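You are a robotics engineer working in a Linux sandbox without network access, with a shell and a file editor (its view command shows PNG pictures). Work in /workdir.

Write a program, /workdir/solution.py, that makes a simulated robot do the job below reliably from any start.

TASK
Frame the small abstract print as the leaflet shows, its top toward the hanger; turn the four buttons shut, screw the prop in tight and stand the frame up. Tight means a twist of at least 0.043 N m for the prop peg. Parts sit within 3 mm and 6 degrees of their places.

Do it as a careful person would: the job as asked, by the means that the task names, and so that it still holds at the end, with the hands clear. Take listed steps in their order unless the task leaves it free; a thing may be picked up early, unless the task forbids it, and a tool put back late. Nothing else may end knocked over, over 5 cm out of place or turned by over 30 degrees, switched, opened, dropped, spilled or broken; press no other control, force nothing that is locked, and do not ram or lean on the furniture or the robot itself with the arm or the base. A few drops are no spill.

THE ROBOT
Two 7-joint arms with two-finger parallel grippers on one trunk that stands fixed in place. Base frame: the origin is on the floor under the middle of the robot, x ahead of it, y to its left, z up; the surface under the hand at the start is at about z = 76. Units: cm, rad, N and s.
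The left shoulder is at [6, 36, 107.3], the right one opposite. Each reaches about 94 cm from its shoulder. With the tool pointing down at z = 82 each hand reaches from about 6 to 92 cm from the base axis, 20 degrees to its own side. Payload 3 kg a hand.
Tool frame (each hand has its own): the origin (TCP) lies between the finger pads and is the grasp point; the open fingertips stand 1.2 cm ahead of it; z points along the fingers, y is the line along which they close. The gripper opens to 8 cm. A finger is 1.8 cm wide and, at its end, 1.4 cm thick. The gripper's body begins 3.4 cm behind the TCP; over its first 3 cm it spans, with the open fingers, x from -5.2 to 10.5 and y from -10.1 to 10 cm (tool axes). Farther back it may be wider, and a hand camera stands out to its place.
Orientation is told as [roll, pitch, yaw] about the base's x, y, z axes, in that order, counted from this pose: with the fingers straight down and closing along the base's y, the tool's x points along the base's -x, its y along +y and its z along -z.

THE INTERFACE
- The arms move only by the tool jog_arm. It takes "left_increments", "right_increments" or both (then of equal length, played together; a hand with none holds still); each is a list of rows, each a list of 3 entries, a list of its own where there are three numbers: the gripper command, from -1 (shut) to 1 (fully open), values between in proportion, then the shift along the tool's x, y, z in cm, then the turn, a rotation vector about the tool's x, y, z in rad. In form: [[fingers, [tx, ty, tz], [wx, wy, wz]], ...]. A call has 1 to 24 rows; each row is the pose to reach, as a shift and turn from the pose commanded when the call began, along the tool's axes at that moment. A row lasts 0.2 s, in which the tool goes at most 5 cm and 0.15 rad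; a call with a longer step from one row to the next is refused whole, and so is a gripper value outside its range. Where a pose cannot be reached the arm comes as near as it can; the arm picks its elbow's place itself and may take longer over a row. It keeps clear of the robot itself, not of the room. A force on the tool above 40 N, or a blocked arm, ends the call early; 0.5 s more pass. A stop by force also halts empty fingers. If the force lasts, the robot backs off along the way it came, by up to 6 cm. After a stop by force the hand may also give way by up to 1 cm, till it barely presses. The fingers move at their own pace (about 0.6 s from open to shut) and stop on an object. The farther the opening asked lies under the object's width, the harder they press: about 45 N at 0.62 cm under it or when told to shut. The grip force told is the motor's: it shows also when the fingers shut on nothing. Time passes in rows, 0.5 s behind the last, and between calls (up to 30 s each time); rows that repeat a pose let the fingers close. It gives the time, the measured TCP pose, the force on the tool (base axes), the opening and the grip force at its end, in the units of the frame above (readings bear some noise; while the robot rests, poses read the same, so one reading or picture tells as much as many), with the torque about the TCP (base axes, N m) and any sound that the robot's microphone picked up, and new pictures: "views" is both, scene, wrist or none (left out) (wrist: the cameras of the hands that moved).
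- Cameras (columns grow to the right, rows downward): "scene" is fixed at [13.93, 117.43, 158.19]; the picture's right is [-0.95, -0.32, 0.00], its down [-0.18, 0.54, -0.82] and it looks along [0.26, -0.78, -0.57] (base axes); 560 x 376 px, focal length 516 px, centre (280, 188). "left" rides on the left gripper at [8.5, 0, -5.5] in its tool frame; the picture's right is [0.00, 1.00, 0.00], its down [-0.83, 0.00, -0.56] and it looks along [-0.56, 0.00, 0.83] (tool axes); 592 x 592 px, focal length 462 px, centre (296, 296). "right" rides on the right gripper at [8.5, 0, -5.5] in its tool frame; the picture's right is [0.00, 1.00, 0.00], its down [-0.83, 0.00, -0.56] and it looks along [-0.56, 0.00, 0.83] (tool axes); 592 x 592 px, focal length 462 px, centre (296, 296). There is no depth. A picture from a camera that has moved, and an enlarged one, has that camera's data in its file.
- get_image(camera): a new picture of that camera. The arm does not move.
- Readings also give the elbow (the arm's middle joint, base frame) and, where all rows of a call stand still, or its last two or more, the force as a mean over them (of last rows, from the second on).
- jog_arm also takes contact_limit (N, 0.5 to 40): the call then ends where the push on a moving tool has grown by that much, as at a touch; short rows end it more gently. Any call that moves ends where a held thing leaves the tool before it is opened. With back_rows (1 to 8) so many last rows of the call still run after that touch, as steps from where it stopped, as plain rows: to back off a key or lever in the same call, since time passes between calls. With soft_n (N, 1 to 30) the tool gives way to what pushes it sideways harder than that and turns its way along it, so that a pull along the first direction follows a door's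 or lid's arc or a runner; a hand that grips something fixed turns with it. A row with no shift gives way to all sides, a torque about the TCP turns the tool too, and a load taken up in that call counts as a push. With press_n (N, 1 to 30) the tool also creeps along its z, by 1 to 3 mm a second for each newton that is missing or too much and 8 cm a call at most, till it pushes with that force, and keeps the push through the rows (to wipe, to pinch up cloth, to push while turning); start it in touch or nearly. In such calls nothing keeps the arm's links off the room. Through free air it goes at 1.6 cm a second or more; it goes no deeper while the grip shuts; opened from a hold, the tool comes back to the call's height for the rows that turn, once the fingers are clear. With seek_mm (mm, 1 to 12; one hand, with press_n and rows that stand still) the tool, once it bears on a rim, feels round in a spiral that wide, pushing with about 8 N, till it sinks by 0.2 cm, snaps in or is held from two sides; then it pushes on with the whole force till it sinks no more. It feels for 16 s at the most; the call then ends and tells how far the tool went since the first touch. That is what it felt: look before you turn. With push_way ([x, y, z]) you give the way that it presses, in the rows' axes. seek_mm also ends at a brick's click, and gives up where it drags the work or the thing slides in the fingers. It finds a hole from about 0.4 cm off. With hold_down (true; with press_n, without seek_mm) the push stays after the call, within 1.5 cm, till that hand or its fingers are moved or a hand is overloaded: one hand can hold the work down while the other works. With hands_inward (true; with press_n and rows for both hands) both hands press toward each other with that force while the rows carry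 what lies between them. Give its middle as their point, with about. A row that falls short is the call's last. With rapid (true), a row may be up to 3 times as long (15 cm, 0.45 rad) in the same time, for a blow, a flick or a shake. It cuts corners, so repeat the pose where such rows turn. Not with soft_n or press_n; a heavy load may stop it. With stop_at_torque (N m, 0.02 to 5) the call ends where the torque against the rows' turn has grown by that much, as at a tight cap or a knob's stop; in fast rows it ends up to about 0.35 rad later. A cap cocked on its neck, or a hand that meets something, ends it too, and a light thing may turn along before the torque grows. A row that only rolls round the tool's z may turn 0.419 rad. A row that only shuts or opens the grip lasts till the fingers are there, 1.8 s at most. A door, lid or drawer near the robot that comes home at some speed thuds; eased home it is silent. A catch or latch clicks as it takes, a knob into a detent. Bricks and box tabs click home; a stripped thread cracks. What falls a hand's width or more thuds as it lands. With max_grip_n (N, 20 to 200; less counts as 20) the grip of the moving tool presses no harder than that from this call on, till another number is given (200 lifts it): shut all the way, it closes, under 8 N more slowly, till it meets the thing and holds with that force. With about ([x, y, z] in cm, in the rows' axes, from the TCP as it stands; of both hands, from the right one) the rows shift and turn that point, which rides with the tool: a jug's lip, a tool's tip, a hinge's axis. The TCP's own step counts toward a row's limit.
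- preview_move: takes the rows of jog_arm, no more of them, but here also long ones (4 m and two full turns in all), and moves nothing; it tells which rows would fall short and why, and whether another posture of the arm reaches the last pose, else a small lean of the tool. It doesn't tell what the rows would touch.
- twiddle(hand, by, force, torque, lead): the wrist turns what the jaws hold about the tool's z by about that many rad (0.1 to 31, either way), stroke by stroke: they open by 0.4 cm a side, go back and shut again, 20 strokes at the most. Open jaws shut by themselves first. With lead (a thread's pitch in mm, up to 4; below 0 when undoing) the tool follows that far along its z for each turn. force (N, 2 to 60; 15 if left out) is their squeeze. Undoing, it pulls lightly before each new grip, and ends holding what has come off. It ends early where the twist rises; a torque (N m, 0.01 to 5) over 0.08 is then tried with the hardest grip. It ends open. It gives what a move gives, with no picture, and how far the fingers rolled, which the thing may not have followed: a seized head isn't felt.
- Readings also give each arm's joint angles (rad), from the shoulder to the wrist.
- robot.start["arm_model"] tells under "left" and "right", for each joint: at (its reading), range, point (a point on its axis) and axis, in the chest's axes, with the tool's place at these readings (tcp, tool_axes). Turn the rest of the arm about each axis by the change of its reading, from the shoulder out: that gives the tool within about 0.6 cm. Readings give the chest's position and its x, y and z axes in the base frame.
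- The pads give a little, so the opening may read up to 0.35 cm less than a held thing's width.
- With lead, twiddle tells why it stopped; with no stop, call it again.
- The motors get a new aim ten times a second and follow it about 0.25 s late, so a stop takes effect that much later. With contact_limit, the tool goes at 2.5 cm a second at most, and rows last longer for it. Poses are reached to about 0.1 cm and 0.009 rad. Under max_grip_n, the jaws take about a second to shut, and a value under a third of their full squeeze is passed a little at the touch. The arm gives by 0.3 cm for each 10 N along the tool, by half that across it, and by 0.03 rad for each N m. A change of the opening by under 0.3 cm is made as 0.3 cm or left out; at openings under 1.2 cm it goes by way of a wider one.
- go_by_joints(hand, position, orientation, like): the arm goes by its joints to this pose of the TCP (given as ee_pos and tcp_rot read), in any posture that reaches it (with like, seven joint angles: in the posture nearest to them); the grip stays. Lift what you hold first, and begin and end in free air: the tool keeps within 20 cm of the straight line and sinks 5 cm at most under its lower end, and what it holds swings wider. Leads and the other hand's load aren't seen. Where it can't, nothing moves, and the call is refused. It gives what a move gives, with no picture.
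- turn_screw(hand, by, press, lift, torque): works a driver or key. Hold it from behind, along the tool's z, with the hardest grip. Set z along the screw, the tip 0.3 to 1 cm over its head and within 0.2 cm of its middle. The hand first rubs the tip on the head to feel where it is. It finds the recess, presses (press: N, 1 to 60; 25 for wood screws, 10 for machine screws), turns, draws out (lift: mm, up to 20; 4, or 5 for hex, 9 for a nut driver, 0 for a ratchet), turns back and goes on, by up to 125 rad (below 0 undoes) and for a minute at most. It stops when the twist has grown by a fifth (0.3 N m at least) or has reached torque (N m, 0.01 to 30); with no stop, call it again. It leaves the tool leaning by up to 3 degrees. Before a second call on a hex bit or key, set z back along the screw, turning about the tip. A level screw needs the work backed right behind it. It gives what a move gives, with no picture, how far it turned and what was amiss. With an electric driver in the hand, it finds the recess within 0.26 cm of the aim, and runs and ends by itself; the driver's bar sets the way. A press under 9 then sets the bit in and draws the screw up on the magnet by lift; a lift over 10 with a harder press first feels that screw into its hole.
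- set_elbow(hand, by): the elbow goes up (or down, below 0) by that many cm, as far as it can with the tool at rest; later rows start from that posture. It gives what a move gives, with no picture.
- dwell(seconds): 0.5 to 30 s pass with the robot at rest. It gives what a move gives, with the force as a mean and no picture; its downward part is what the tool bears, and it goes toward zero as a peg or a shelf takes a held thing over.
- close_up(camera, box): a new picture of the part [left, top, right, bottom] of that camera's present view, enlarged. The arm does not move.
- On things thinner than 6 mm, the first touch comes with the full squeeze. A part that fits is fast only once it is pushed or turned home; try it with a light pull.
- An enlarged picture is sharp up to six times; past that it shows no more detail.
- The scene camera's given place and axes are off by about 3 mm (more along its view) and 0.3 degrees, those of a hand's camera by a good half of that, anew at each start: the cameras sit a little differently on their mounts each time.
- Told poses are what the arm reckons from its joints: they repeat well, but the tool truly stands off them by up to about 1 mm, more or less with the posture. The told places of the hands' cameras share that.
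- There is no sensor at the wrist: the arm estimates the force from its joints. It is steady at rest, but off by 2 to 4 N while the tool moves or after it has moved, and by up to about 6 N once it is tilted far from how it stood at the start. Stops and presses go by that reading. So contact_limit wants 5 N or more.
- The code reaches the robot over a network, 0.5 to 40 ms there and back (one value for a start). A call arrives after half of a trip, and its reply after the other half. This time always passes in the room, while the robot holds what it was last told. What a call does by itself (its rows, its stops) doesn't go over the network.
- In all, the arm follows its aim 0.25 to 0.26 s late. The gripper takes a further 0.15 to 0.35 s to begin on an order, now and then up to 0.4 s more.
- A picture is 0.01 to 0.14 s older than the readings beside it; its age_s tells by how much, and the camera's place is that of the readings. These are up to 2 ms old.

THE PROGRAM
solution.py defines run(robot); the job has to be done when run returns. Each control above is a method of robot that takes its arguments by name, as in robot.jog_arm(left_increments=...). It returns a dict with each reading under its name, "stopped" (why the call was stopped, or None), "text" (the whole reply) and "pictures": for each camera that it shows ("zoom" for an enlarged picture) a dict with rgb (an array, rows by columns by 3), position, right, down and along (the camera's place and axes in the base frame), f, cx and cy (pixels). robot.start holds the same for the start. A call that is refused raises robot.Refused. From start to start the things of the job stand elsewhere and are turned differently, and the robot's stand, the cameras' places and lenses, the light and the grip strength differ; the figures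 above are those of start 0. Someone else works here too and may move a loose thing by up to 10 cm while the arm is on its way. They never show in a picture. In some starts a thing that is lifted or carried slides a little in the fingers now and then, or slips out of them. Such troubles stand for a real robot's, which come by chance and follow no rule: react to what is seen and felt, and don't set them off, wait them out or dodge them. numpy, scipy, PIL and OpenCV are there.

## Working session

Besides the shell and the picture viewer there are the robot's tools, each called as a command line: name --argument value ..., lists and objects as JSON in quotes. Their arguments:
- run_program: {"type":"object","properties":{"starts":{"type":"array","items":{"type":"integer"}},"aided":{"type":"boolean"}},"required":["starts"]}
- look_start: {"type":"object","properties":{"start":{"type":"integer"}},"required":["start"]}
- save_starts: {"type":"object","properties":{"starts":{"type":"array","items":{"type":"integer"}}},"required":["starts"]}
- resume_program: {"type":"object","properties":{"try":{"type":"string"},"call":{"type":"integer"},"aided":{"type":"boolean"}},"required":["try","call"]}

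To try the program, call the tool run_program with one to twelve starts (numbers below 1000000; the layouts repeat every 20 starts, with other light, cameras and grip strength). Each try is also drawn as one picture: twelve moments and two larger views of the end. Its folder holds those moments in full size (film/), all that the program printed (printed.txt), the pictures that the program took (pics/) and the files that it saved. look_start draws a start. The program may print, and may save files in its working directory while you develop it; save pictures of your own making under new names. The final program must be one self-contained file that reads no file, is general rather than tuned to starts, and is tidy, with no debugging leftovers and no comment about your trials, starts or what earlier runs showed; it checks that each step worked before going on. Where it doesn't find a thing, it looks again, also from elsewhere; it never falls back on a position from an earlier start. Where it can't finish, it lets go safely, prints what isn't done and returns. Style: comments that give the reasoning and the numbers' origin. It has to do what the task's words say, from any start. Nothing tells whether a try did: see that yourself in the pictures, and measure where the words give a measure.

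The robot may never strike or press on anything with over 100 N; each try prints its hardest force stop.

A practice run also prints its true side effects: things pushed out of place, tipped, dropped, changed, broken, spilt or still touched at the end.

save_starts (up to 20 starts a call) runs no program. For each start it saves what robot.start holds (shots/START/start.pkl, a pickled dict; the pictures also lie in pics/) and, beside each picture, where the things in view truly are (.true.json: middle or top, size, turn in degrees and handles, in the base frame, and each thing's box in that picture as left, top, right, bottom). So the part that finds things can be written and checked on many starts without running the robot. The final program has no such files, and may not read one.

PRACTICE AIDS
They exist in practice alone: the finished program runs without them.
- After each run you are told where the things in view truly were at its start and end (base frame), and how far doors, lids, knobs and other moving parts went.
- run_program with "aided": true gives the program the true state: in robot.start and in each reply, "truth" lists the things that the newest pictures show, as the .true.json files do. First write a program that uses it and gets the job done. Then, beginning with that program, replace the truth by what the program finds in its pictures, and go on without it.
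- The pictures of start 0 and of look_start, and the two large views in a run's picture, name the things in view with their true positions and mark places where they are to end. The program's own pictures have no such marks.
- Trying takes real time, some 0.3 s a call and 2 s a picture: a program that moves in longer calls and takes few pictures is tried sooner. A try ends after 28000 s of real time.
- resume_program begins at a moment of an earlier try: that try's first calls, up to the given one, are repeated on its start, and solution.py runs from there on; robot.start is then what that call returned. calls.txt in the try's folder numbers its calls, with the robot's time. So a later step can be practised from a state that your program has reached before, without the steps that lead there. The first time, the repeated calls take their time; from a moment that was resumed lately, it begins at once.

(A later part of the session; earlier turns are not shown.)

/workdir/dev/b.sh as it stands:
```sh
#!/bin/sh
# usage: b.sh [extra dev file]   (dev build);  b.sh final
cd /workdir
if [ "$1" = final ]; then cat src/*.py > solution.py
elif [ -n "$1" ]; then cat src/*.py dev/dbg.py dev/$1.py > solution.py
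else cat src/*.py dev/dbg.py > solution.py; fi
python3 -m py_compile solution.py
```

```bash
cd /workdir && sed -n 85,128p runs/065_start108/calls.txt | paste - - - -; awk '/^8[5-9] |^9[0-9] |^10[0-9] |^11[0-2] /' runs/067_start108/log.txt | cut -c1-130; ls runs/065_start108/pics/*.png | sed -n 15,32p
```

```text
85 136.6 s jog_arm	86 137.5 s go_by_joints	87 139.3 s jog_arm	88 140.5 s dwell
89 140.5 s get_image	90 143.1 s jog_arm	91 144.9 s jog_arm	92 150.5 s jog_arm
93 155.0 s jog_arm	94 156.3 s jog_arm	95 159.7 s jog_arm	96 160.8 s dwell
97 160.8 s get_image	98 164.2 s jog_arm	99 165.3 s dwell	100 165.3 s get_image
101 166.9 s jog_arm	102 168.1 s dwell	103 168.1 s get_image	104 169.7 s jog_arm
105 170.8 s dwell	106 170.8 s get_image	107 172.8 s jog_arm	108 174.8 s jog_arm
109 178.6 s jog_arm	110 180.5 s jog_arm	111 181.2 s jog_arm	112 182.9 s jog_arm
113 187.3 s jog_arm	114 191.7 s jog_arm	115 192.8 s jog_arm	116 196.2 s jog_arm
117 197.1 s go_by_joints	118 198.4 s jog_arm	119 199.9 s jog_arm	120 201.0 s dwell
121 201.1 s get_image	122 204.1 s jog_arm	123 208.6 s jog_arm	124 210.1 s jog_arm
125 214.7 s jog_arm	126 215.8 s jog_arm	127 218.1 s jog_arm	128 220.7 s go_by_joints
85 l jog unwind<pick_by_edge [ 34.96  12.   116.68] F [ 1.2  0.9 -1.4] w 6.02 q [0.1, -0.5, 0.4, 2.2, 0.3, 1.6, 0.4] 
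86 l go_ unwind<pick_by_edge [ 35.    12.04 116.66] F [ 0.3  0.  -0.7] w 6.02 q [0.0, -0.5, 0.5, 2.2, 0.3, 1.6, 0.4] 
87 l jog look_down<measure [ 34.93  32.65 106.11] F [-0.2 -0.4 -1.8] w 6.02 q [-0.1, -0.6, 0.4, 2.6, -0.1, 1.4, 0.2] 
89 pic left look_down<measure<measure_plate
90 l jog pinch_up<pick_by_edge [41.59 49.   81.56] F [-0.4  0.7  0.6] w 3.32 q [-0.2, 0.3, -0.3, 2.5, 0.8, 0.9, -1.2] 
91 l jog pinch_up<pick_by_edge [41.55 47.25 79.06] F [0.4 2.4 0.5] w 3.32 q [-0.2, 0.3, -0.3, 2.5, 0.9, 0.8, -1.2] 
92 l jog pinch_up<pick_by_edge [41.58 47.24 79.32] F [-0.1  1.3  8. ] w 2.3 q [-0.2, 0.3, -0.3, 2.5, 0.9, 0.9, -1.2] 
93 l jog pinch_up<pick_by_edge [41.54 45.09 86.23] F [ 0.1  1.  -0.5] w 0.27 q [-0.2, 0.2, -0.3, 2.5, 0.8, 1.2, -1.2] 
94 l jog pinch_up<pick_by_edge [41.56 45.07 91.22] F [-0.1  0.8 -1.8] w 0.27 q [-0.2, 0.0, -0.3, 2.5, 0.7, 1.2, -1.1] 
95 r jog measure<measure_frame [ 53.37 -13.28 101.24] F [-0.8 -2.1 -0.1] w 7.99 q [0.0, 0.1, 0.2, 2.4, 1.4, 1.2, 0.8] 
97 pic right measure<measure_frame<watch_frame
98 l jog offer_up<lay_in [53.4   6.38 91.46] F [ 0.3  1.1 -1.4] w 0.27 q [0.3, 0.2, 0.2, 2.3, 1.3, 0.7, -0.7] 
100 pic right in_hand<offer_up<lay_in
101 l jog line_up<offer_up [53.28  6.32 87.16] F [ 0.7 -0.5  0. ] w 0.27 q [0.3, 0.3, 0.2, 2.3, 1.4, 0.7, -0.8] 
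103 pic right in_hand<line_up<offer_up
104 l jog lay_in<put_pane [53.31  6.07 85.56] F [ 0.4  2.  -0.6] w 0.27 q [0.3, 0.4, 0.2, 2.2, 1.4, 0.7, -0.9] 
105 l jog lay_in<put_pane [53.32  6.08 85.54] F [ 0.3  2.  -0.2] w 1.46 q [0.3, 0.4, 0.2, 2.2, 1.4, 0.7, -0.9] 
106 l jog lay_in<put_pane [53.3   6.85 81.04] F [0.5 0.2 0.8] w 5.48 q [0.5, 0.5, 0.0, 2.2, 0.9, 0.4, -0.2] 
107 l jog lay_in<put_pane [53.33  7.79 80.99] F [-0.2 -1.2 -0.1] w 5.48 q [0.5, 0.4, 0.0, 2.2, 0.9, 0.4, -0.3] 
108 l jog lay_in<put_pane [53.3   7.8  85.06] F [ 0.6 -0.1 -0.2] w 5.48 q [0.6, 0.3, -0.0, 2.3, 0.8, 0.5, -0.2] 
109 l jog feel<<genexpr> [57.91  3.17 80.06] F [ 0.4  1.1 -0.8] w 7.59 q [0.9, 0.6, -0.3, 1.9, 0.3, 0.6, 0.4] 
110 l jog feel<<genexpr> [57.93  3.2  78.43] F [ 1.3 -1.1  1.4] w 7.59 q [0.8, 0.7, -0.3, 1.9, 0.3, 0.6, 0.4] 
111 l jog feel<<genexpr> [48.94  3.16 79.99] F [ 0.5 -0.2  0.1] w 7.59 q [1.0, 0.5, -0.3, 2.2, 0.3, 0.5, 0.4] 
112 l jog feel<<genexpr> [48.99  3.17 78.44] F [-0.6 -0.3  1.8] w 7.59 q [1.0, 0.5, -0.3, 2.2, 0.3, 0.4, 0.4] 
runs/065_start108/pics/067_left.png
runs/065_start108/pics/071_left.png
runs/065_start108/pics/079_left.png
runs/065_start108/pics/095_left.png
runs/065_start108/pics/101_left.png
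runs/065_start108/pics/111_left.png
runs/065_start108/pics/121_right.png
runs/065_start108/pics/124_right.png
runs/065_start108/pics/127_right.png
runs/065_start108/pics/131_right.png
runs/065_start108/pics/148_left.png
runs/065_start108/pics/160_left.png
runs/065_start108/pics/168_right.png
runs/065_start108/pics/171_right.png
runs/065_start108/pics/175_right.png
runs/065_start108/pics/193_left.png
runs/065_start108/pics/201_left.png
runs/065_start108/pics/217_right.png
```

```bash
cd /workdir && python3 - <<'E'
from PIL import Image, ImageDraw
import glob
d='/workdir/runs/065_start108/pics/'
ps=[d+n for n in ('121_right.png','124_right.png','127_right.png','131_right.png','148_left.png')]
q=sorted(glob.glob('/workdir/runs/067_start108/pics/*.png'))
print([p.split('/')[-1] for p in q[17:26]])
W=Image.new('RGB',(592*3,592*2))
for i,p in enumerate(ps):
    im=Image.open(p).convert('RGB'); ImageDraw.Draw(im).text((4,4),p.split('/')[-1],fill=(255,255,0)); W.paste(im,((i%3)*592,(i//3)*592))
W.paste(Image.open('/workdir/runs/065_start108/film/06_204s.png').convert('RGB'),(1184,592))
W.save('/tmp/m.png')
E
sed -n 104,116p runs/067_start108/calls.txt | paste - - - -; awk '/^9[5-9] |^10[0-4] /{p=1} /^105 /{p=0} p' runs/067_start108/log.txt | cut -c1-200
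```

```text
['093_left.png', '099_left.png', '109_left.png', '119_right.png', '122_right.png', '126_right.png', '143_left.png', '151_right.png', '154_right.png']
104 167.6 s jog_arm	105 168.7 s jog_arm	106 172.5 s jog_arm	107 174.4 s jog_arm
108 175.3 s jog_arm	109 176.8 s jog_arm	110 181.4 s jog_arm	111 182.9 s jog_arm
112 187.4 s jog_arm	113 188.7 s jog_arm	114 191.1 s jog_arm	115 193.5 s go_by_joints
116 195.2 s jog_arm			
95 r jog measure<measure_frame [ 53.37 -13.28 101.24] F [-0.8 -2.1 -0.1] w 7.99 q [0.0, 0.1, 0.2, 2.4, 1.4, 1.2, 0.8] 
97 pic right measure<measure_frame<watch_frame
    fit frame_edges [53.48  3.19 78.2 ] -0.02 d [ 0.05  0.03 -0.  ] [-0.    0.    0.03] [1.  1.  0.9 1. ]
      T pane [53.4, 1.9, 87.4] -90.0 42 [83.0, 91.8]
98 l jog offer_up<lay_in [53.4   6.38 91.46] F [ 0.3  1.1 -1.4] w 0.27 q [0.3, 0.2, 0.2, 2.3, 1.3, 0.7, -0.7] 
100 pic right in_hand<offer_up<lay_in
    fit cool_edges [53.61  1.81 87.45] 0.17 d [ 0.15  0.06 -0.04] [-0.13  0.69 -0.38] [1.   0.83 1.   0.88]
    fit cool_edges [53.61  1.81 87.45] 0.21 d [ 0.15  0.06 -0.04] [-0.13  0.73 -0.38] [1.   0.83 1.   0.88]
    fit cool_edges [53.61  1.81 87.45] 0.20 d [ 0.15  0.06 -0.03] [-0.13  0.73 -0.38] [1.   0.83 1.   0.88]
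    fit full_frame_edges [53.48  3.19 78.2 ] 0.00 d [-0.01 -0.   -0.  ] [-0.    0.    0.02] [1.  1.  0.9 1. ]
    still True [1.  1.  0.9 1. ] [-0.01 -0.   -0.  ] 0.02
      T pane [53.4, 1.9, 83.1] -90.0 42 [78.6, 87.6]
101 l jog line_up<offer_up [53.28  6.32 87.16] F [ 0.7 -0.5  0. ] w 0.27 q [0.3, 0.3, 0.2, 2.3, 1.4, 0.7, -0.8] 
103 pic right in_hand<line_up<offer_up
    fit cool_edges [53.46  1.68 83.16] -0.12 d [-0.02 -0.02  0.  ] [ 0.6  -0.45  0.15] [0.5  0.67 1.   1.  ]
    fit cool_edges [53.46  1.68 83.16] -0.12 d [-0.02 -0.02  0.  ] [ 0.6  -0.45  0.15] [0.5  0.67 1.   1.  ]
    fit cool_edges [53.47  0.15 81.87] -0.24 d [-0.01 -2.02  0.07] [-0.76 -0.49  0.03] [0.33 0.5  0.88 1.  ]
    fit full_frame_edges [53.48  3.2  78.2 ] -0.01 d [0.   0.01 0.  ] [-0.   -0.    0.01] [1.  1.  0.9 1. ]
    still True [1.  1.  0.9 1. ] [0.   0.01 0.  ] 0.01
      T pane [53.4, 1.6, 81.5] -90.0 42 [77.0, 86.0]
104 l jog lay_in<put_pane [53.31  6.07 85.56] F [ 0.4  2.  -0.6] w 0.27 q [0.3, 0.4, 0.2, 2.2, 1.4, 0.7, -0.9] 
      T pane [53.4, 1.8, 81.2] -90.0 40 [77.0, 85.4]
```

View /tmp/m.png

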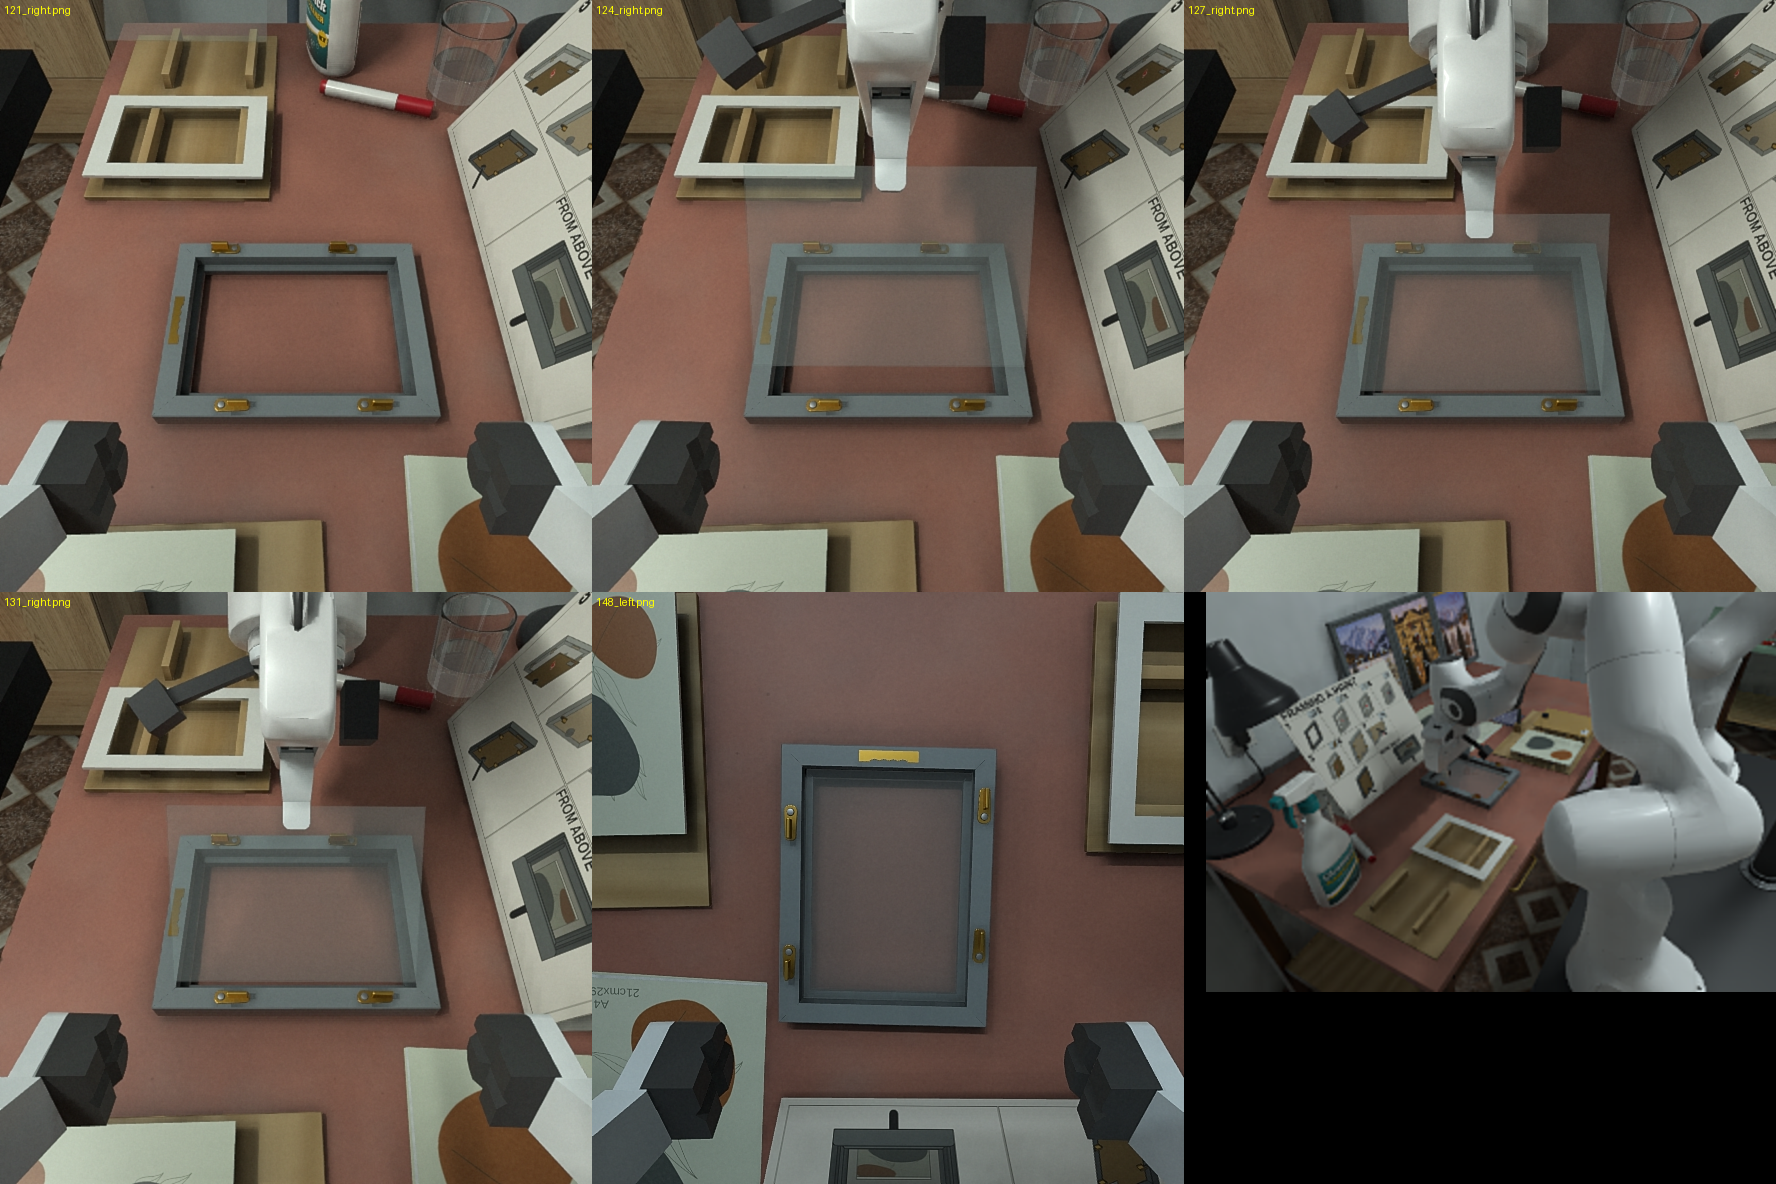

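```bash
cd /workdir && cat > solution.py <<'E'
def run(robot):
    s = robot.start
    print(s.get('stopped'), s['left_ee_pos'], s['left_tcp_rot'], s['left_ft_force'], s['left_opening'])
    print([l for l in s['text'].split('\n') if not l.startswith(('left_', 'right_', 'chest'))])
    r = robot.get_image(camera='right')
    for t in r.get('truth') or []:
        if t['name'] in ('small pane', 'small photo frame'):
            print(t['name'], t['centre'], t['yaw'], t['tilt'], t['foot_top_z'])
E
```

```text
(no output)
```

resume_program --try "065_start108" --call 113 --aided true

```text
start 108: the program ran to its end; ended at 187 s after 1 calls; force stops 0; side effects: fr pane is still touched; picture: runs/068_start108/film.png
truly, at the start (base frame, cm): small photo frame middle [55.7, 5.1, 77.1], turned -89.0 degrees; small pane middle [41.5, 41.6, 78.7], turned -91.0 degrees; window mount middle [41.3, 25.6, 78.7], turned -91.0 degrees; small abstract print middle [40.8, -18.6, 78.7], turned -89.0 degrees; small backing board middle [41.2, -34.6, 79.2], turned 91.0 degrees; prop peg middle [53.7, -26.2, 80.7], turned -89.0 degrees; lower left turn button middle [49.5, 12.2, 78.6], turned to 0.0 degrees (shut 0.0, open 180.0); upper left turn button middle [60.0, 12.4, 78.6], turned to 0.0 degrees (shut 0.0, open 180.0); lower right turn button middle [51.8, -2.1, 78.6], turned to 0.0 degrees (shut 0.0, open 180.0); checked cloth middle [64.9, -33.2, 76.6], its own corners [[71.4, -37.8, 76.5], [73.1, -40.6, 76.3], [73.6, -40.0, 76.1], [65.2, -32.1, 77.0]], 26% lying open; spray bottle trigger middle [57.4, 48.6, 98.5], turned to -0.0 degrees (shut 0.0, open 20.0); print board middle [43.5, -26.5, 77.6], turned -89.0 degrees; pane board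 middle [41.4, 33.6, 77.3], turned -91.0 degrees; upper right turn button middle [62.3, -1.9, 78.6], turned to 0.0 degrees (shut 0.0, open 180.0); spray bottle middle [58.0, 45.0, 89.5], turned -80.0 degrees; dry-wipe marker middle [62.6, 34.6, 76.9], turned -108.0 degrees
truly, at the end (base frame, cm): small photo frame middle [53.4, 2.7, 77.1], turned 89.0 degrees; small pane middle [53.3, 2.6, 77.7], turned -91.0 degrees; window mount middle [41.3, 25.6, 78.7], turned -91.0 degrees; small abstract print middle [40.8, -18.6, 78.7], turned -89.0 degrees; small backing board middle [41.2, -34.6, 79.2], turned 91.0 degrees; prop peg middle [53.7, -26.2, 80.7], turned -89.0 degrees; lower right turn button middle [57.6, 9.8, 78.6], turned to 0.0 degrees (shut 0.0, open 180.0); lower left turn button middle [59.3, -4.6, 78.6], turned to 0.0 degrees (shut 0.0, open 180.0); upper left turn button middle [48.8, -4.4, 78.6], turned to 0.0 degrees (shut 0.0, open 180.0); upper right turn button middle [47.1, 10.0, 78.6], turned to 0.0 degrees (shut 0.0, open 180.0); left table drawer middle [49.7, 19.0, 67.1], slid to 0.0 (shut 0.0, open 34.0); framing leaflet middle [80.0, 11.8, 88.4], turned -90.0 degrees; sand abstract print middle [75.6, -18.3, 76.0], its own corners [[61.4, -6.9, 76.0], [60.2, -27.9, 76.0], [89.8, -29.7, 76.0], [91.1, -8.7, 76.0]], 100% lying open; kitten print middle [75.8, -18.2, 76.1], its own corners [[61.6, -6.9, 76.1], [60.5, -27.9, 76.1], [90.1, -29.4, 76.1], [91.2, -8.5, 76.1]], 100% lying open; rust abstract print middle [76.1, -18.1, 76.1], its own corners [[61.7, -6.9, 76.1], [60.7, -27.9, 76.1], [90.4, -29.2, 76.1], [91.4, -8.2, 76.1]], 100% lying open; print board middle [43.5, -26.5, 77.6], turned -89.0 degrees
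truly, parts that move: lower left turn button turns from 0 (shut) to 180 (open) degrees: 0 at the start, 0 to 0 on the way, 0 at the end; upper left turn button turns from 0 (shut) to 180 (open) degrees: 0 at the start, 0 to 0 on the way, 0 at the end; lower right turn button turns from 0 (shut) to 180 (open) degrees: 0 at the start, 0 to 0 on the way, 0 at the end; spray bottle trigger turns from 0 (shut) to 20 (open) degrees: -0 at the start, -0 to -0 on the way, -0 at the end; upper right turn button turns from 0 (shut) to 180 (open) degrees: 0 at the start, 0 to 0 on the way, 0 at the end; left table drawer slides from 0 (shut) to 340 (open) mm: 0 at the start, 0 to 0 on the way, 0 at the end
stopped in row 19 (left hand): the force on the tool changed by as much as was asked; the commanded pose now lies on the row's line, as far along as the tool got [58.03, 3.16, 78.79] [0.002, 0.003, 0.0] [0.2, -0.3, 0.3] 7.59
['clock: 187.3', "left joints allow a turn about the tool's z of: [4.712, -2.094]", "stopped in row 19 (left hand): the force on the tool changed by as much as was asked; the commanded pose now lies on the row's line, as far along as the tool got"]
small photo frame [53.4, 2.7, 77.1] 89.0 0 [76.0, 78.3]
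small pane [53.3, 2.6, 77.7] -91.0 4 [77.0, 78.5]
```

resume_program --try "065_start108" --call 114 --aided true

```text
start 108: the program ran to its end; ended at 192 s after 1 calls; force stops 1, the hardest at 40 N; side effects: none; picture: runs/069_start108/film.png
truly, at the start (base frame, cm): small photo frame middle [55.7, 5.1, 77.1], turned -89.0 degrees; small pane middle [41.5, 41.6, 78.7], turned -91.0 degrees; window mount middle [41.3, 25.6, 78.7], turned -91.0 degrees; small abstract print middle [40.8, -18.6, 78.7], turned -89.0 degrees; small backing board middle [41.2, -34.6, 79.2], turned 91.0 degrees; prop peg middle [53.7, -26.2, 80.7], turned -89.0 degrees; lower left turn button middle [49.5, 12.2, 78.6], turned to 0.0 degrees (shut 0.0, open 180.0); upper left turn button middle [60.0, 12.4, 78.6], turned to 0.0 degrees (shut 0.0, open 180.0); lower right turn button middle [51.8, -2.1, 78.6], turned to 0.0 degrees (shut 0.0, open 180.0); checked cloth middle [64.9, -33.2, 76.6], its own corners [[71.4, -37.8, 76.5], [73.1, -40.6, 76.3], [73.6, -40.0, 76.1], [65.2, -32.1, 77.0]], 26% lying open; spray bottle trigger middle [57.4, 48.6, 98.5], turned to -0.0 degrees (shut 0.0, open 20.0); print board middle [43.5, -26.5, 77.6], turned -89.0 degrees; pane board middle [41.4, 33.6, 77.3], turned -91.0 degrees; upper right turn button middle [62.3, -1.9, 78.6], turned to 0.0 degrees (shut 0.0, open 180.0); spray bottle middle [58.0, 45.0, 89.5], turned -80.0 degrees; dry-wipe marker middle [62.6, 34.6, 76.9], turned -108.0 degrees
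truly, at the end (base frame, cm): small photo frame middle [53.6, 2.7, 77.1], turned 89.0 degrees; small pane middle [53.6, 2.8, 77.1], turned -91.0 degrees; window mount middle [41.3, 25.6, 78.7], turned -91.0 degrees; small abstract print middle [40.8, -18.6, 78.7], turned -89.0 degrees; small backing board middle [41.2, -34.6, 79.2], turned 91.0 degrees; prop peg middle [53.7, -26.2, 80.7], turned -89.0 degrees; lower right turn button middle [57.7, 9.8, 78.6], turned to 0.0 degrees (shut 0.0, open 180.0); lower left turn button middle [59.4, -4.6, 78.6], turned to 0.0 degrees (shut 0.0, open 180.0); upper left turn button middle [48.9, -4.4, 78.6], turned to 0.0 degrees (shut 0.0, open 180.0); upper right turn button middle [47.2, 10.0, 78.6], turned to 0.0 degrees (shut 0.0, open 180.0); left table drawer middle [49.7, 19.0, 67.1], slid to 0.0 (shut 0.0, open 34.0); framing leaflet middle [80.0, 11.8, 88.4], turned -90.0 degrees; sand abstract print middle [75.6, -18.3, 76.0], its own corners [[61.4, -6.9, 76.0], [60.2, -27.9, 76.0], [89.8, -29.7, 76.0], [91.1, -8.7, 76.0]], 100% lying open; kitten print middle [75.8, -18.2, 76.1], its own corners [[61.6, -6.9, 76.1], [60.5, -27.9, 76.1], [90.1, -29.4, 76.1], [91.2, -8.5, 76.1]], 100% lying open; rust abstract print middle [76.1, -18.1, 76.1], its own corners [[61.7, -6.9, 76.1], [60.7, -27.9, 76.1], [90.4, -29.2, 76.1], [91.4, -8.2, 76.1]], 100% lying open; print board middle [43.5, -26.5, 77.6], turned -89.0 degrees
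truly, parts that move: lower left turn button turns from 0 (shut) to 180 (open) degrees: 0 at the start, 0 to 0 on the way, 0 at the end; upper left turn button turns from 0 (shut) to 180 (open) degrees: 0 at the start, 0 to 0 on the way, 0 at the end; lower right turn button turns from 0 (shut) to 180 (open) degrees: 0 at the start, 0 to 0 on the way, 0 at the end; spray bottle trigger turns from 0 (shut) to 20 (open) degrees: -0 at the start, -0 to -0 on the way, -0 at the end; upper right turn button turns from 0 (shut) to 180 (open) degrees: 0 at the start, 0 to 0 on the way, 0 at the end; left table drawer slides from 0 (shut) to 340 (open) mm: 0 at the start, 0 to 0 on the way, 0 at the end
stopped in row 17 (left hand): the force on the tool passed its limit at 40 N (the readings are from after the stop); the commanded pose is now the measured one [58.11, 3.35, 78.44] [0.0, 0.003, 0.002] [-0.6, -0.2, 1.1] 7.59
['clock: 191.7', "left joints allow a turn about the tool's z of: [4.712, -2.094]", 'stops so far: 1, the hardest at 40 N', 'stopped in row 17 (left hand): the force on the tool passed its limit at 40 N (the readings are from after the stop); the commanded pose is now the measured one']
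small photo frame [53.6, 2.7, 77.1] 89.0 0 [76.0, 78.3]
small pane [53.6, 2.8, 77.1] -91.0 0 [77.0, 77.3]
```

```bash
cd /workdir && dev/b.sh final && md5sum solution.py
```

```text
a9aee8af767668a317d9752a490ead47  solution.py
```

```bash
cd /workdir && md5sum solution.py && awk '/^103 /{p=1} /^114 /{p=0} p' runs/067_start108/log.txt | grep -v "fit " | cut -c1-110; cat > solution.py <<'E'
def run(robot):
    s = robot.start
    print(s.get('stopped'), s['left_ee_pos'], s['left_tcp_rot'], s['left_ft_force'], s['left_opening'])
    r = robot.get_image(camera='right')
    robot.close_up(camera='right', box=[130, 200, 460, 450])
    for t in r.get('truth') or []:
        if t['name'] in ('small pane', 'small photo frame'):
            print(t['name'], t['centre'], t['yaw'], t['tilt'], t['foot_top_z'])
E
```

```text
a9aee8af767668a317d9752a490ead47  solution.py
103 pic right in_hand<line_up<offer_up
    still True [1.  1.  0.9 1. ] [0.   0.01 0.  ] 0.01
      T pane [53.4, 1.6, 81.5] -90.0 42 [77.0, 86.0]
104 l jog lay_in<put_pane [53.31  6.07 85.56] F [ 0.4  2.  -0.6] w 0.27 q [0.3, 0.4, 0.2, 2.2, 1.4, 0.7, -0.9]
      T pane [53.4, 1.8, 81.2] -90.0 40 [77.0, 85.4]
105 l jog lay_in<put_pane [53.32  6.08 85.54] F [ 0.3  2.  -0.2] w 1.46 q [0.3, 0.4, 0.2, 2.2, 1.4, 0.7, -0.9]
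      T frame [53.4, 2.8, 77.1] 90.0 0 [76.0, 78.3]
      T pane [53.4, 2.7, 77.1] -90.0 0 [77.0, 77.3]
106 l jog lay_in<put_pane [53.3   6.85 81.04] F [0.5 0.2 0.8] w 5.48 q [0.5, 0.5, 0.0, 2.2, 0.9, 0.4, -0.2] 
107 l jog lay_in<put_pane [53.33  7.79 80.99] F [-0.2 -1.2 -0.1] w 5.48 q [0.5, 0.4, 0.0, 2.2, 0.9, 0.4, -0.3]
108 l jog lay_in<put_pane [53.3   7.8  85.06] F [ 0.6 -0.1 -0.2] w 5.48 q [0.6, 0.3, -0.0, 2.3, 0.8, 0.5, -0.2
109 l jog feel<<genexpr> [57.91  3.17 80.06] F [ 0.4  1.1 -0.8] w 7.59 q [0.9, 0.6, -0.3, 1.9, 0.3, 0.6, 0.4] 
110 l jog feel<<genexpr> [57.93  3.2  78.43] F [ 1.3 -1.1  1.4] w 7.59 q [0.8, 0.7, -0.3, 1.9, 0.3, 0.6, 0.4] 
    feel -0.02
111 l jog feel<<genexpr> [48.94  3.16 79.99] F [ 0.5 -0.2  0.1] w 7.59 q [1.0, 0.5, -0.3, 2.2, 0.3, 0.5, 0.4] 
112 l jog feel<<genexpr> [48.99  3.17 78.44] F [-0.6 -0.3  1.8] w 7.59 q [1.0, 0.5, -0.3, 2.2, 0.3, 0.4, 0.4] 
    feel -0.01
113 l jog settle<put_pane [48.95  3.21 88.38] F [-0.8 -0.2 -1. ] w 7.59 q [1.0, 0.3, -0.4, 2.3, 0.2, 0.6, 0.5]
```

resume_program --try "065_start108" --call 108 --aided true

```text
start 108: the program ran to its end; ended at 175 s after 2 calls; force stops 0; side effects: fr pane is still touched; picture: runs/070_start108/film.png
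truly, at the start (base frame, cm): small photo frame middle [55.7, 5.1, 77.1], turned -89.0 degrees; small pane middle [41.5, 41.6, 78.7], turned -91.0 degrees; window mount middle [41.3, 25.6, 78.7], turned -91.0 degrees; small abstract print middle [40.8, -18.6, 78.7], turned -89.0 degrees; small backing board middle [41.2, -34.6, 79.2], turned 91.0 degrees; prop peg middle [53.7, -26.2, 80.7], turned -89.0 degrees; lower left turn button middle [49.5, 12.2, 78.6], turned to 0.0 degrees (shut 0.0, open 180.0); upper left turn button middle [60.0, 12.4, 78.6], turned to 0.0 degrees (shut 0.0, open 180.0); lower right turn button middle [51.8, -2.1, 78.6], turned to 0.0 degrees (shut 0.0, open 180.0); checked cloth middle [64.9, -33.2, 76.6], its own corners [[71.4, -37.8, 76.5], [73.1, -40.6, 76.3], [73.6, -40.0, 76.1], [65.2, -32.1, 77.0]], 26% lying open; spray bottle trigger middle [57.4, 48.6, 98.5], turned to -0.0 degrees (shut 0.0, open 20.0); print board middle [43.5, -26.5, 77.6], turned -89.0 degrees; pane board middle [41.4, 33.6, 77.3], turned -91.0 degrees; upper right turn button middle [62.3, -1.9, 78.6], turned to 0.0 degrees (shut 0.0, open 180.0); spray bottle middle [58.0, 45.0, 89.5], turned -80.0 degrees; dry-wipe marker middle [62.6, 34.6, 76.9], turned -108.0 degrees
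truly, at the end (base frame, cm): small photo frame middle [53.4, 2.9, 77.1], turned 89.0 degrees; small pane middle [53.3, 1.6, 81.5], turned -94.0 degrees; window mount middle [41.3, 25.6, 78.7], turned -91.0 degrees; small abstract print middle [40.8, -18.6, 78.7], turned -89.0 degrees; small backing board middle [41.2, -34.6, 79.2], turned 91.0 degrees; prop peg middle [53.7, -26.2, 80.7], turned -89.0 degrees; lower right turn button middle [57.6, 10.0, 78.6], turned to 0.0 degrees (shut 0.0, open 180.0); upper right turn button middle [47.1, 10.2, 78.6], turned to 0.0 degrees (shut 0.0, open 180.0); upper left turn button middle [48.8, -4.2, 78.6], turned to 0.0 degrees (shut 0.0, open 180.0); lower left turn button middle [59.3, -4.4, 78.6], turned to -0.0 degrees (shut 0.0, open 180.0); left table drawer middle [49.7, 19.0, 67.1], slid to 0.0 (shut 0.0, open 34.0); framing leaflet middle [80.0, 11.8, 88.4], turned -90.0 degrees; print board middle [43.5, -26.5, 77.6], turned -89.0 degrees; dry-wipe marker middle [62.6, 34.6, 76.9], turned -108.0 degrees; pane board middle [41.4, 33.6, 77.3], turned -91.0 degrees; marker cap middle [67.5, 33.0, 76.9], turned -108.0 degrees
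truly, parts that move: lower left turn button turns from 0 (shut) to 180 (open) degrees: 0 at the start, 0 to 0 on the way, -0 at the end; upper left turn button turns from 0 (shut) to 180 (open) degrees: 0 at the start, 0 to 0 on the way, 0 at the end; lower right turn button turns from 0 (shut) to 180 (open) degrees: 0 at the start, 0 to 0 on the way, 0 at the end; spray bottle trigger turns from 0 (shut) to 20 (open) degrees: -0 at the start, -0 to -0 on the way, -0 at the end; upper right turn button turns from 0 (shut) to 180 (open) degrees: 0 at the start, 0 to 0 on the way, 0 at the end; left table drawer slides from 0 (shut) to 340 (open) mm: 0 at the start, 0 to 0 on the way, 0 at the end
None [53.56, 6.18, 85.74] [-0.861, 0.017, -0.002] [-0.3, 0.7, -0.1] 1.46
small photo frame [53.4, 2.9, 77.1] 89.0 0 [76.0, 78.3]
small pane [53.3, 1.6, 81.6] -94.0 38 [77.0, 86.1]
```

resume_program --try "065_start108" --call 109 --aided true

```text
start 108: the program ran to its end; ended at 179 s after 2 calls; force stops 0; side effects: none; picture: runs/071_start108/film.png
truly, at the start (base frame, cm): small photo frame middle [55.7, 5.1, 77.1], turned -89.0 degrees; small pane middle [41.5, 41.6, 78.7], turned -91.0 degrees; window mount middle [41.3, 25.6, 78.7], turned -91.0 degrees; small abstract print middle [40.8, -18.6, 78.7], turned -89.0 degrees; small backing board middle [41.2, -34.6, 79.2], turned 91.0 degrees; prop peg middle [53.7, -26.2, 80.7], turned -89.0 degrees; lower left turn button middle [49.5, 12.2, 78.6], turned to 0.0 degrees (shut 0.0, open 180.0); upper left turn button middle [60.0, 12.4, 78.6], turned to 0.0 degrees (shut 0.0, open 180.0); lower right turn button middle [51.8, -2.1, 78.6], turned to 0.0 degrees (shut 0.0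, open 180.0); checked cloth middle [64.9, -33.2, 76.6], its own corners [[71.4, -37.8, 76.5], [73.1, -40.6, 76.3], [73.6, -40.0, 76.1], [65.2, -32.1, 77.0]], 26% lying open; spray bottle trigger middle [57.4, 48.6, 98.5], turned to -0.0 degrees (shut 0.0, open 20.0); print board middle [43.5, -26.5, 77.6], turned -89.0 degrees; pane board middle [41.4, 33.6, 77.3], turned -91.0 degrees; upper right turn button middle [62.3, -1.9, 78.6], turned to 0.0 degrees (shut 0.0, open 180.0); spray bottle middle [58.0, 45.0, 89.5], turned -80.0 degrees; dry-wipe marker middle [62.6, 34.6, 76.9], turned -108.0 degrees
truly, at the end (base frame, cm): small photo frame middle [53.4, 2.7, 77.1], turned 89.0 degrees; small pane middle [53.3, 2.6, 77.7], turned -91.0 degrees; window mount middle [41.3, 25.6, 78.7], turned -91.0 degrees; small abstract print middle [40.8, -18.6, 78.7], turned -89.0 degrees; small backing board middle [41.2, -34.6, 79.2], turned 91.0 degrees; prop peg middle [53.7, -26.2, 80.7], turned -89.0 degrees; lower right turn button middle [57.6, 9.8, 78.6], turned to 0.0 degrees (shut 0.0, open 180.0); upper right turn button middle [47.1, 10.0, 78.6], turned to 0.0 degrees (shut 0.0, open 180.0); upper left turn button middle [48.8, -4.4, 78.6], turned to 0.0 degrees (shut 0.0, open 180.0); lower left turn button middle [59.3, -4.6, 78.6], turned to 0.0 degrees (shut 0.0, open 180.0); left table drawer middle [49.7, 19.0, 67.1], slid to 0.0 (shut 0.0, open 34.0); framing leaflet middle [80.0, 11.8, 88.4], turned -90.0 degrees; pane board middle [41.4, 33.6, 77.3], turned -91.0 degrees; dry-wipe marker middle [62.6, 34.6, 76.9], turned -108.0 degrees; print board middle [43.5, -26.5, 77.6], turned -89.0 degrees; marker cap middle [67.5, 33.0, 76.9], turned -108.0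 degrees
truly, parts that move: lower left turn button turns from 0 (shut) to 180 (open) degrees: 0 at the start, 0 to 0 on the way, 0 at the end; upper left turn button turns from 0 (shut) to 180 (open) degrees: 0 at the start, 0 to 0 on the way, 0 at the end; lower right turn button turns from 0 (shut) to 180 (open) degrees: 0 at the start, 0 to 0 on the way, 0 at the end; spray bottle trigger turns from 0 (shut) to 20 (open) degrees: -0 at the start, -0 to -0 on the way, -0 at the end; upper right turn button turns from 0 (shut) to 180 (open) degrees: 0 at the start, 0 to 0 on the way, 0 at the end; left table drawer slides from 0 (shut) to 340 (open) mm: 0 at the start, 0 to 0 on the way, 0 at the end
None [53.41, 6.83, 81.03] [-0.348, 0.003, -0.004] [0.0, -0.4, -0.5] 5.48
small photo frame [53.4, 2.7, 77.1] 89.0 0 [76.0, 78.3]
small pane [53.3, 2.6, 77.7] -91.0 4 [77.0, 78.5]
```

resume_program --try "065_start108" --call 111 --aided true

```text
start 108: the program ran to its end; ended at 181 s after 2 calls; force stops 0; side effects: none; picture: runs/072_start108/film.png
truly, at the start (base frame, cm): small photo frame middle [55.7, 5.1, 77.1], turned -89.0 degrees; small pane middle [41.5, 41.6, 78.7], turned -91.0 degrees; window mount middle [41.3, 25.6, 78.7], turned -91.0 degrees; small abstract print middle [40.8, -18.6, 78.7], turned -89.0 degrees; small backing board middle [41.2, -34.6, 79.2], turned 91.0 degrees; prop peg middle [53.7, -26.2, 80.7], turned -89.0 degrees; lower left turn button middle [49.5, 12.2, 78.6], turned to 0.0 degrees (shut 0.0, open 180.0); upper left turn button middle [60.0, 12.4, 78.6], turned to 0.0 degrees (shut 0.0, open 180.0); lower right turn button middle [51.8, -2.1, 78.6], turned to 0.0 degrees (shut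 0.0, open 180.0); checked cloth middle [64.9, -33.2, 76.6], its own corners [[71.4, -37.8, 76.5], [73.1, -40.6, 76.3], [73.6, -40.0, 76.1], [65.2, -32.1, 77.0]], 26% lying open; spray bottle trigger middle [57.4, 48.6, 98.5], turned to -0.0 degrees (shut 0.0, open 20.0); print board middle [43.5, -26.5, 77.6], turned -89.0 degrees; pane board middle [41.4, 33.6, 77.3], turned -91.0 degrees; upper right turn button middle [62.3, -1.9, 78.6], turned to 0.0 degrees (shut 0.0, open 180.0); spray bottle middle [58.0, 45.0, 89.5], turned -80.0 degrees; dry-wipe marker middle [62.6, 34.6, 76.9], turned -108.0 degrees
truly, at the end (base frame, cm): small photo frame middle [53.4, 2.7, 77.1], turned 89.0 degrees; small pane middle [53.3, 2.6, 77.7], turned -91.0 degrees; window mount middle [41.3, 25.6, 78.7], turned -91.0 degrees; small abstract print middle [40.8, -18.6, 78.7], turned -89.0 degrees; small backing board middle [41.2, -34.6, 79.2], turned 91.0 degrees; prop peg middle [53.7, -26.2, 80.7], turned -89.0 degrees; lower right turn button middle [57.6, 9.8, 78.6], turned to 0.0 degrees (shut 0.0, open 180.0); upper right turn button middle [47.1, 10.0, 78.6], turned to 0.0 degrees (shut 0.0, open 180.0); upper left turn button middle [48.8, -4.4, 78.6], turned to 0.0 degrees (shut 0.0, open 180.0); lower left turn button middle [59.3, -4.6, 78.6], turned to 0.0 degrees (shut 0.0, open 180.0); left table drawer middle [49.7, 19.0, 67.1], slid to 0.0 (shut 0.0, open 34.0); framing leaflet middle [80.0, 11.8, 88.4], turned -90.0 degrees; dry-wipe marker middle [62.6, 34.6, 76.9], turned -108.0 degrees; pane board middle [41.4, 33.6, 77.3], turned -91.0 degrees; print board middle [43.5, -26.5, 77.6], turned -89.0 degrees; marker cap middle [67.5, 33.0, 76.9], turned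 -108.0 degrees
truly, parts that move: lower left turn button turns from 0 (shut) to 180 (open) degrees: 0 at the start, 0 to 0 on the way, 0 at the end; upper left turn button turns from 0 (shut) to 180 (open) degrees: 0 at the start, 0 to 0 on the way, 0 at the end; lower right turn button turns from 0 (shut) to 180 (open) degrees: 0 at the start, 0 to 0 on the way, 0 at the end; spray bottle trigger turns from 0 (shut) to 20 (open) degrees: -0 at the start, -0 to -0 on the way, -0 at the end; upper right turn button turns from 0 (shut) to 180 (open) degrees: 0 at the start, 0 to 0 on the way, 0 at the end; left table drawer slides from 0 (shut) to 340 (open) mm: 0 at the start, 0 to 0 on the way, 0 at the end
None [53.42, 7.85, 85.0] [-0.346, 0.002, -0.002] [0.4, 0.0, -0.4] 5.48
small photo frame [53.4, 2.7, 77.1] 89.0 0 [76.0, 78.3]
small pane [53.3, 2.6, 77.7] -91.0 4 [77.0, 78.5]
```

```bash
cd /workdir && dev/b.sh final && md5sum solution.py; ls runs | tail -3; ls runs/07*_start108/pics
```

```text
a9aee8af767668a317d9752a490ead47  solution.py
070_start108
071_start108
072_start108
runs/070_start108/pics:
135_right.json
135_right.png
136_zoom.json
136_zoom.png

runs/071_start108/pics:
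137_right.json
137_right.png
138_zoom.json
138_zoom.png

runs/072_start108/pics:
139_right.json
139_right.png
140_zoom.json
140_zoom.png
```

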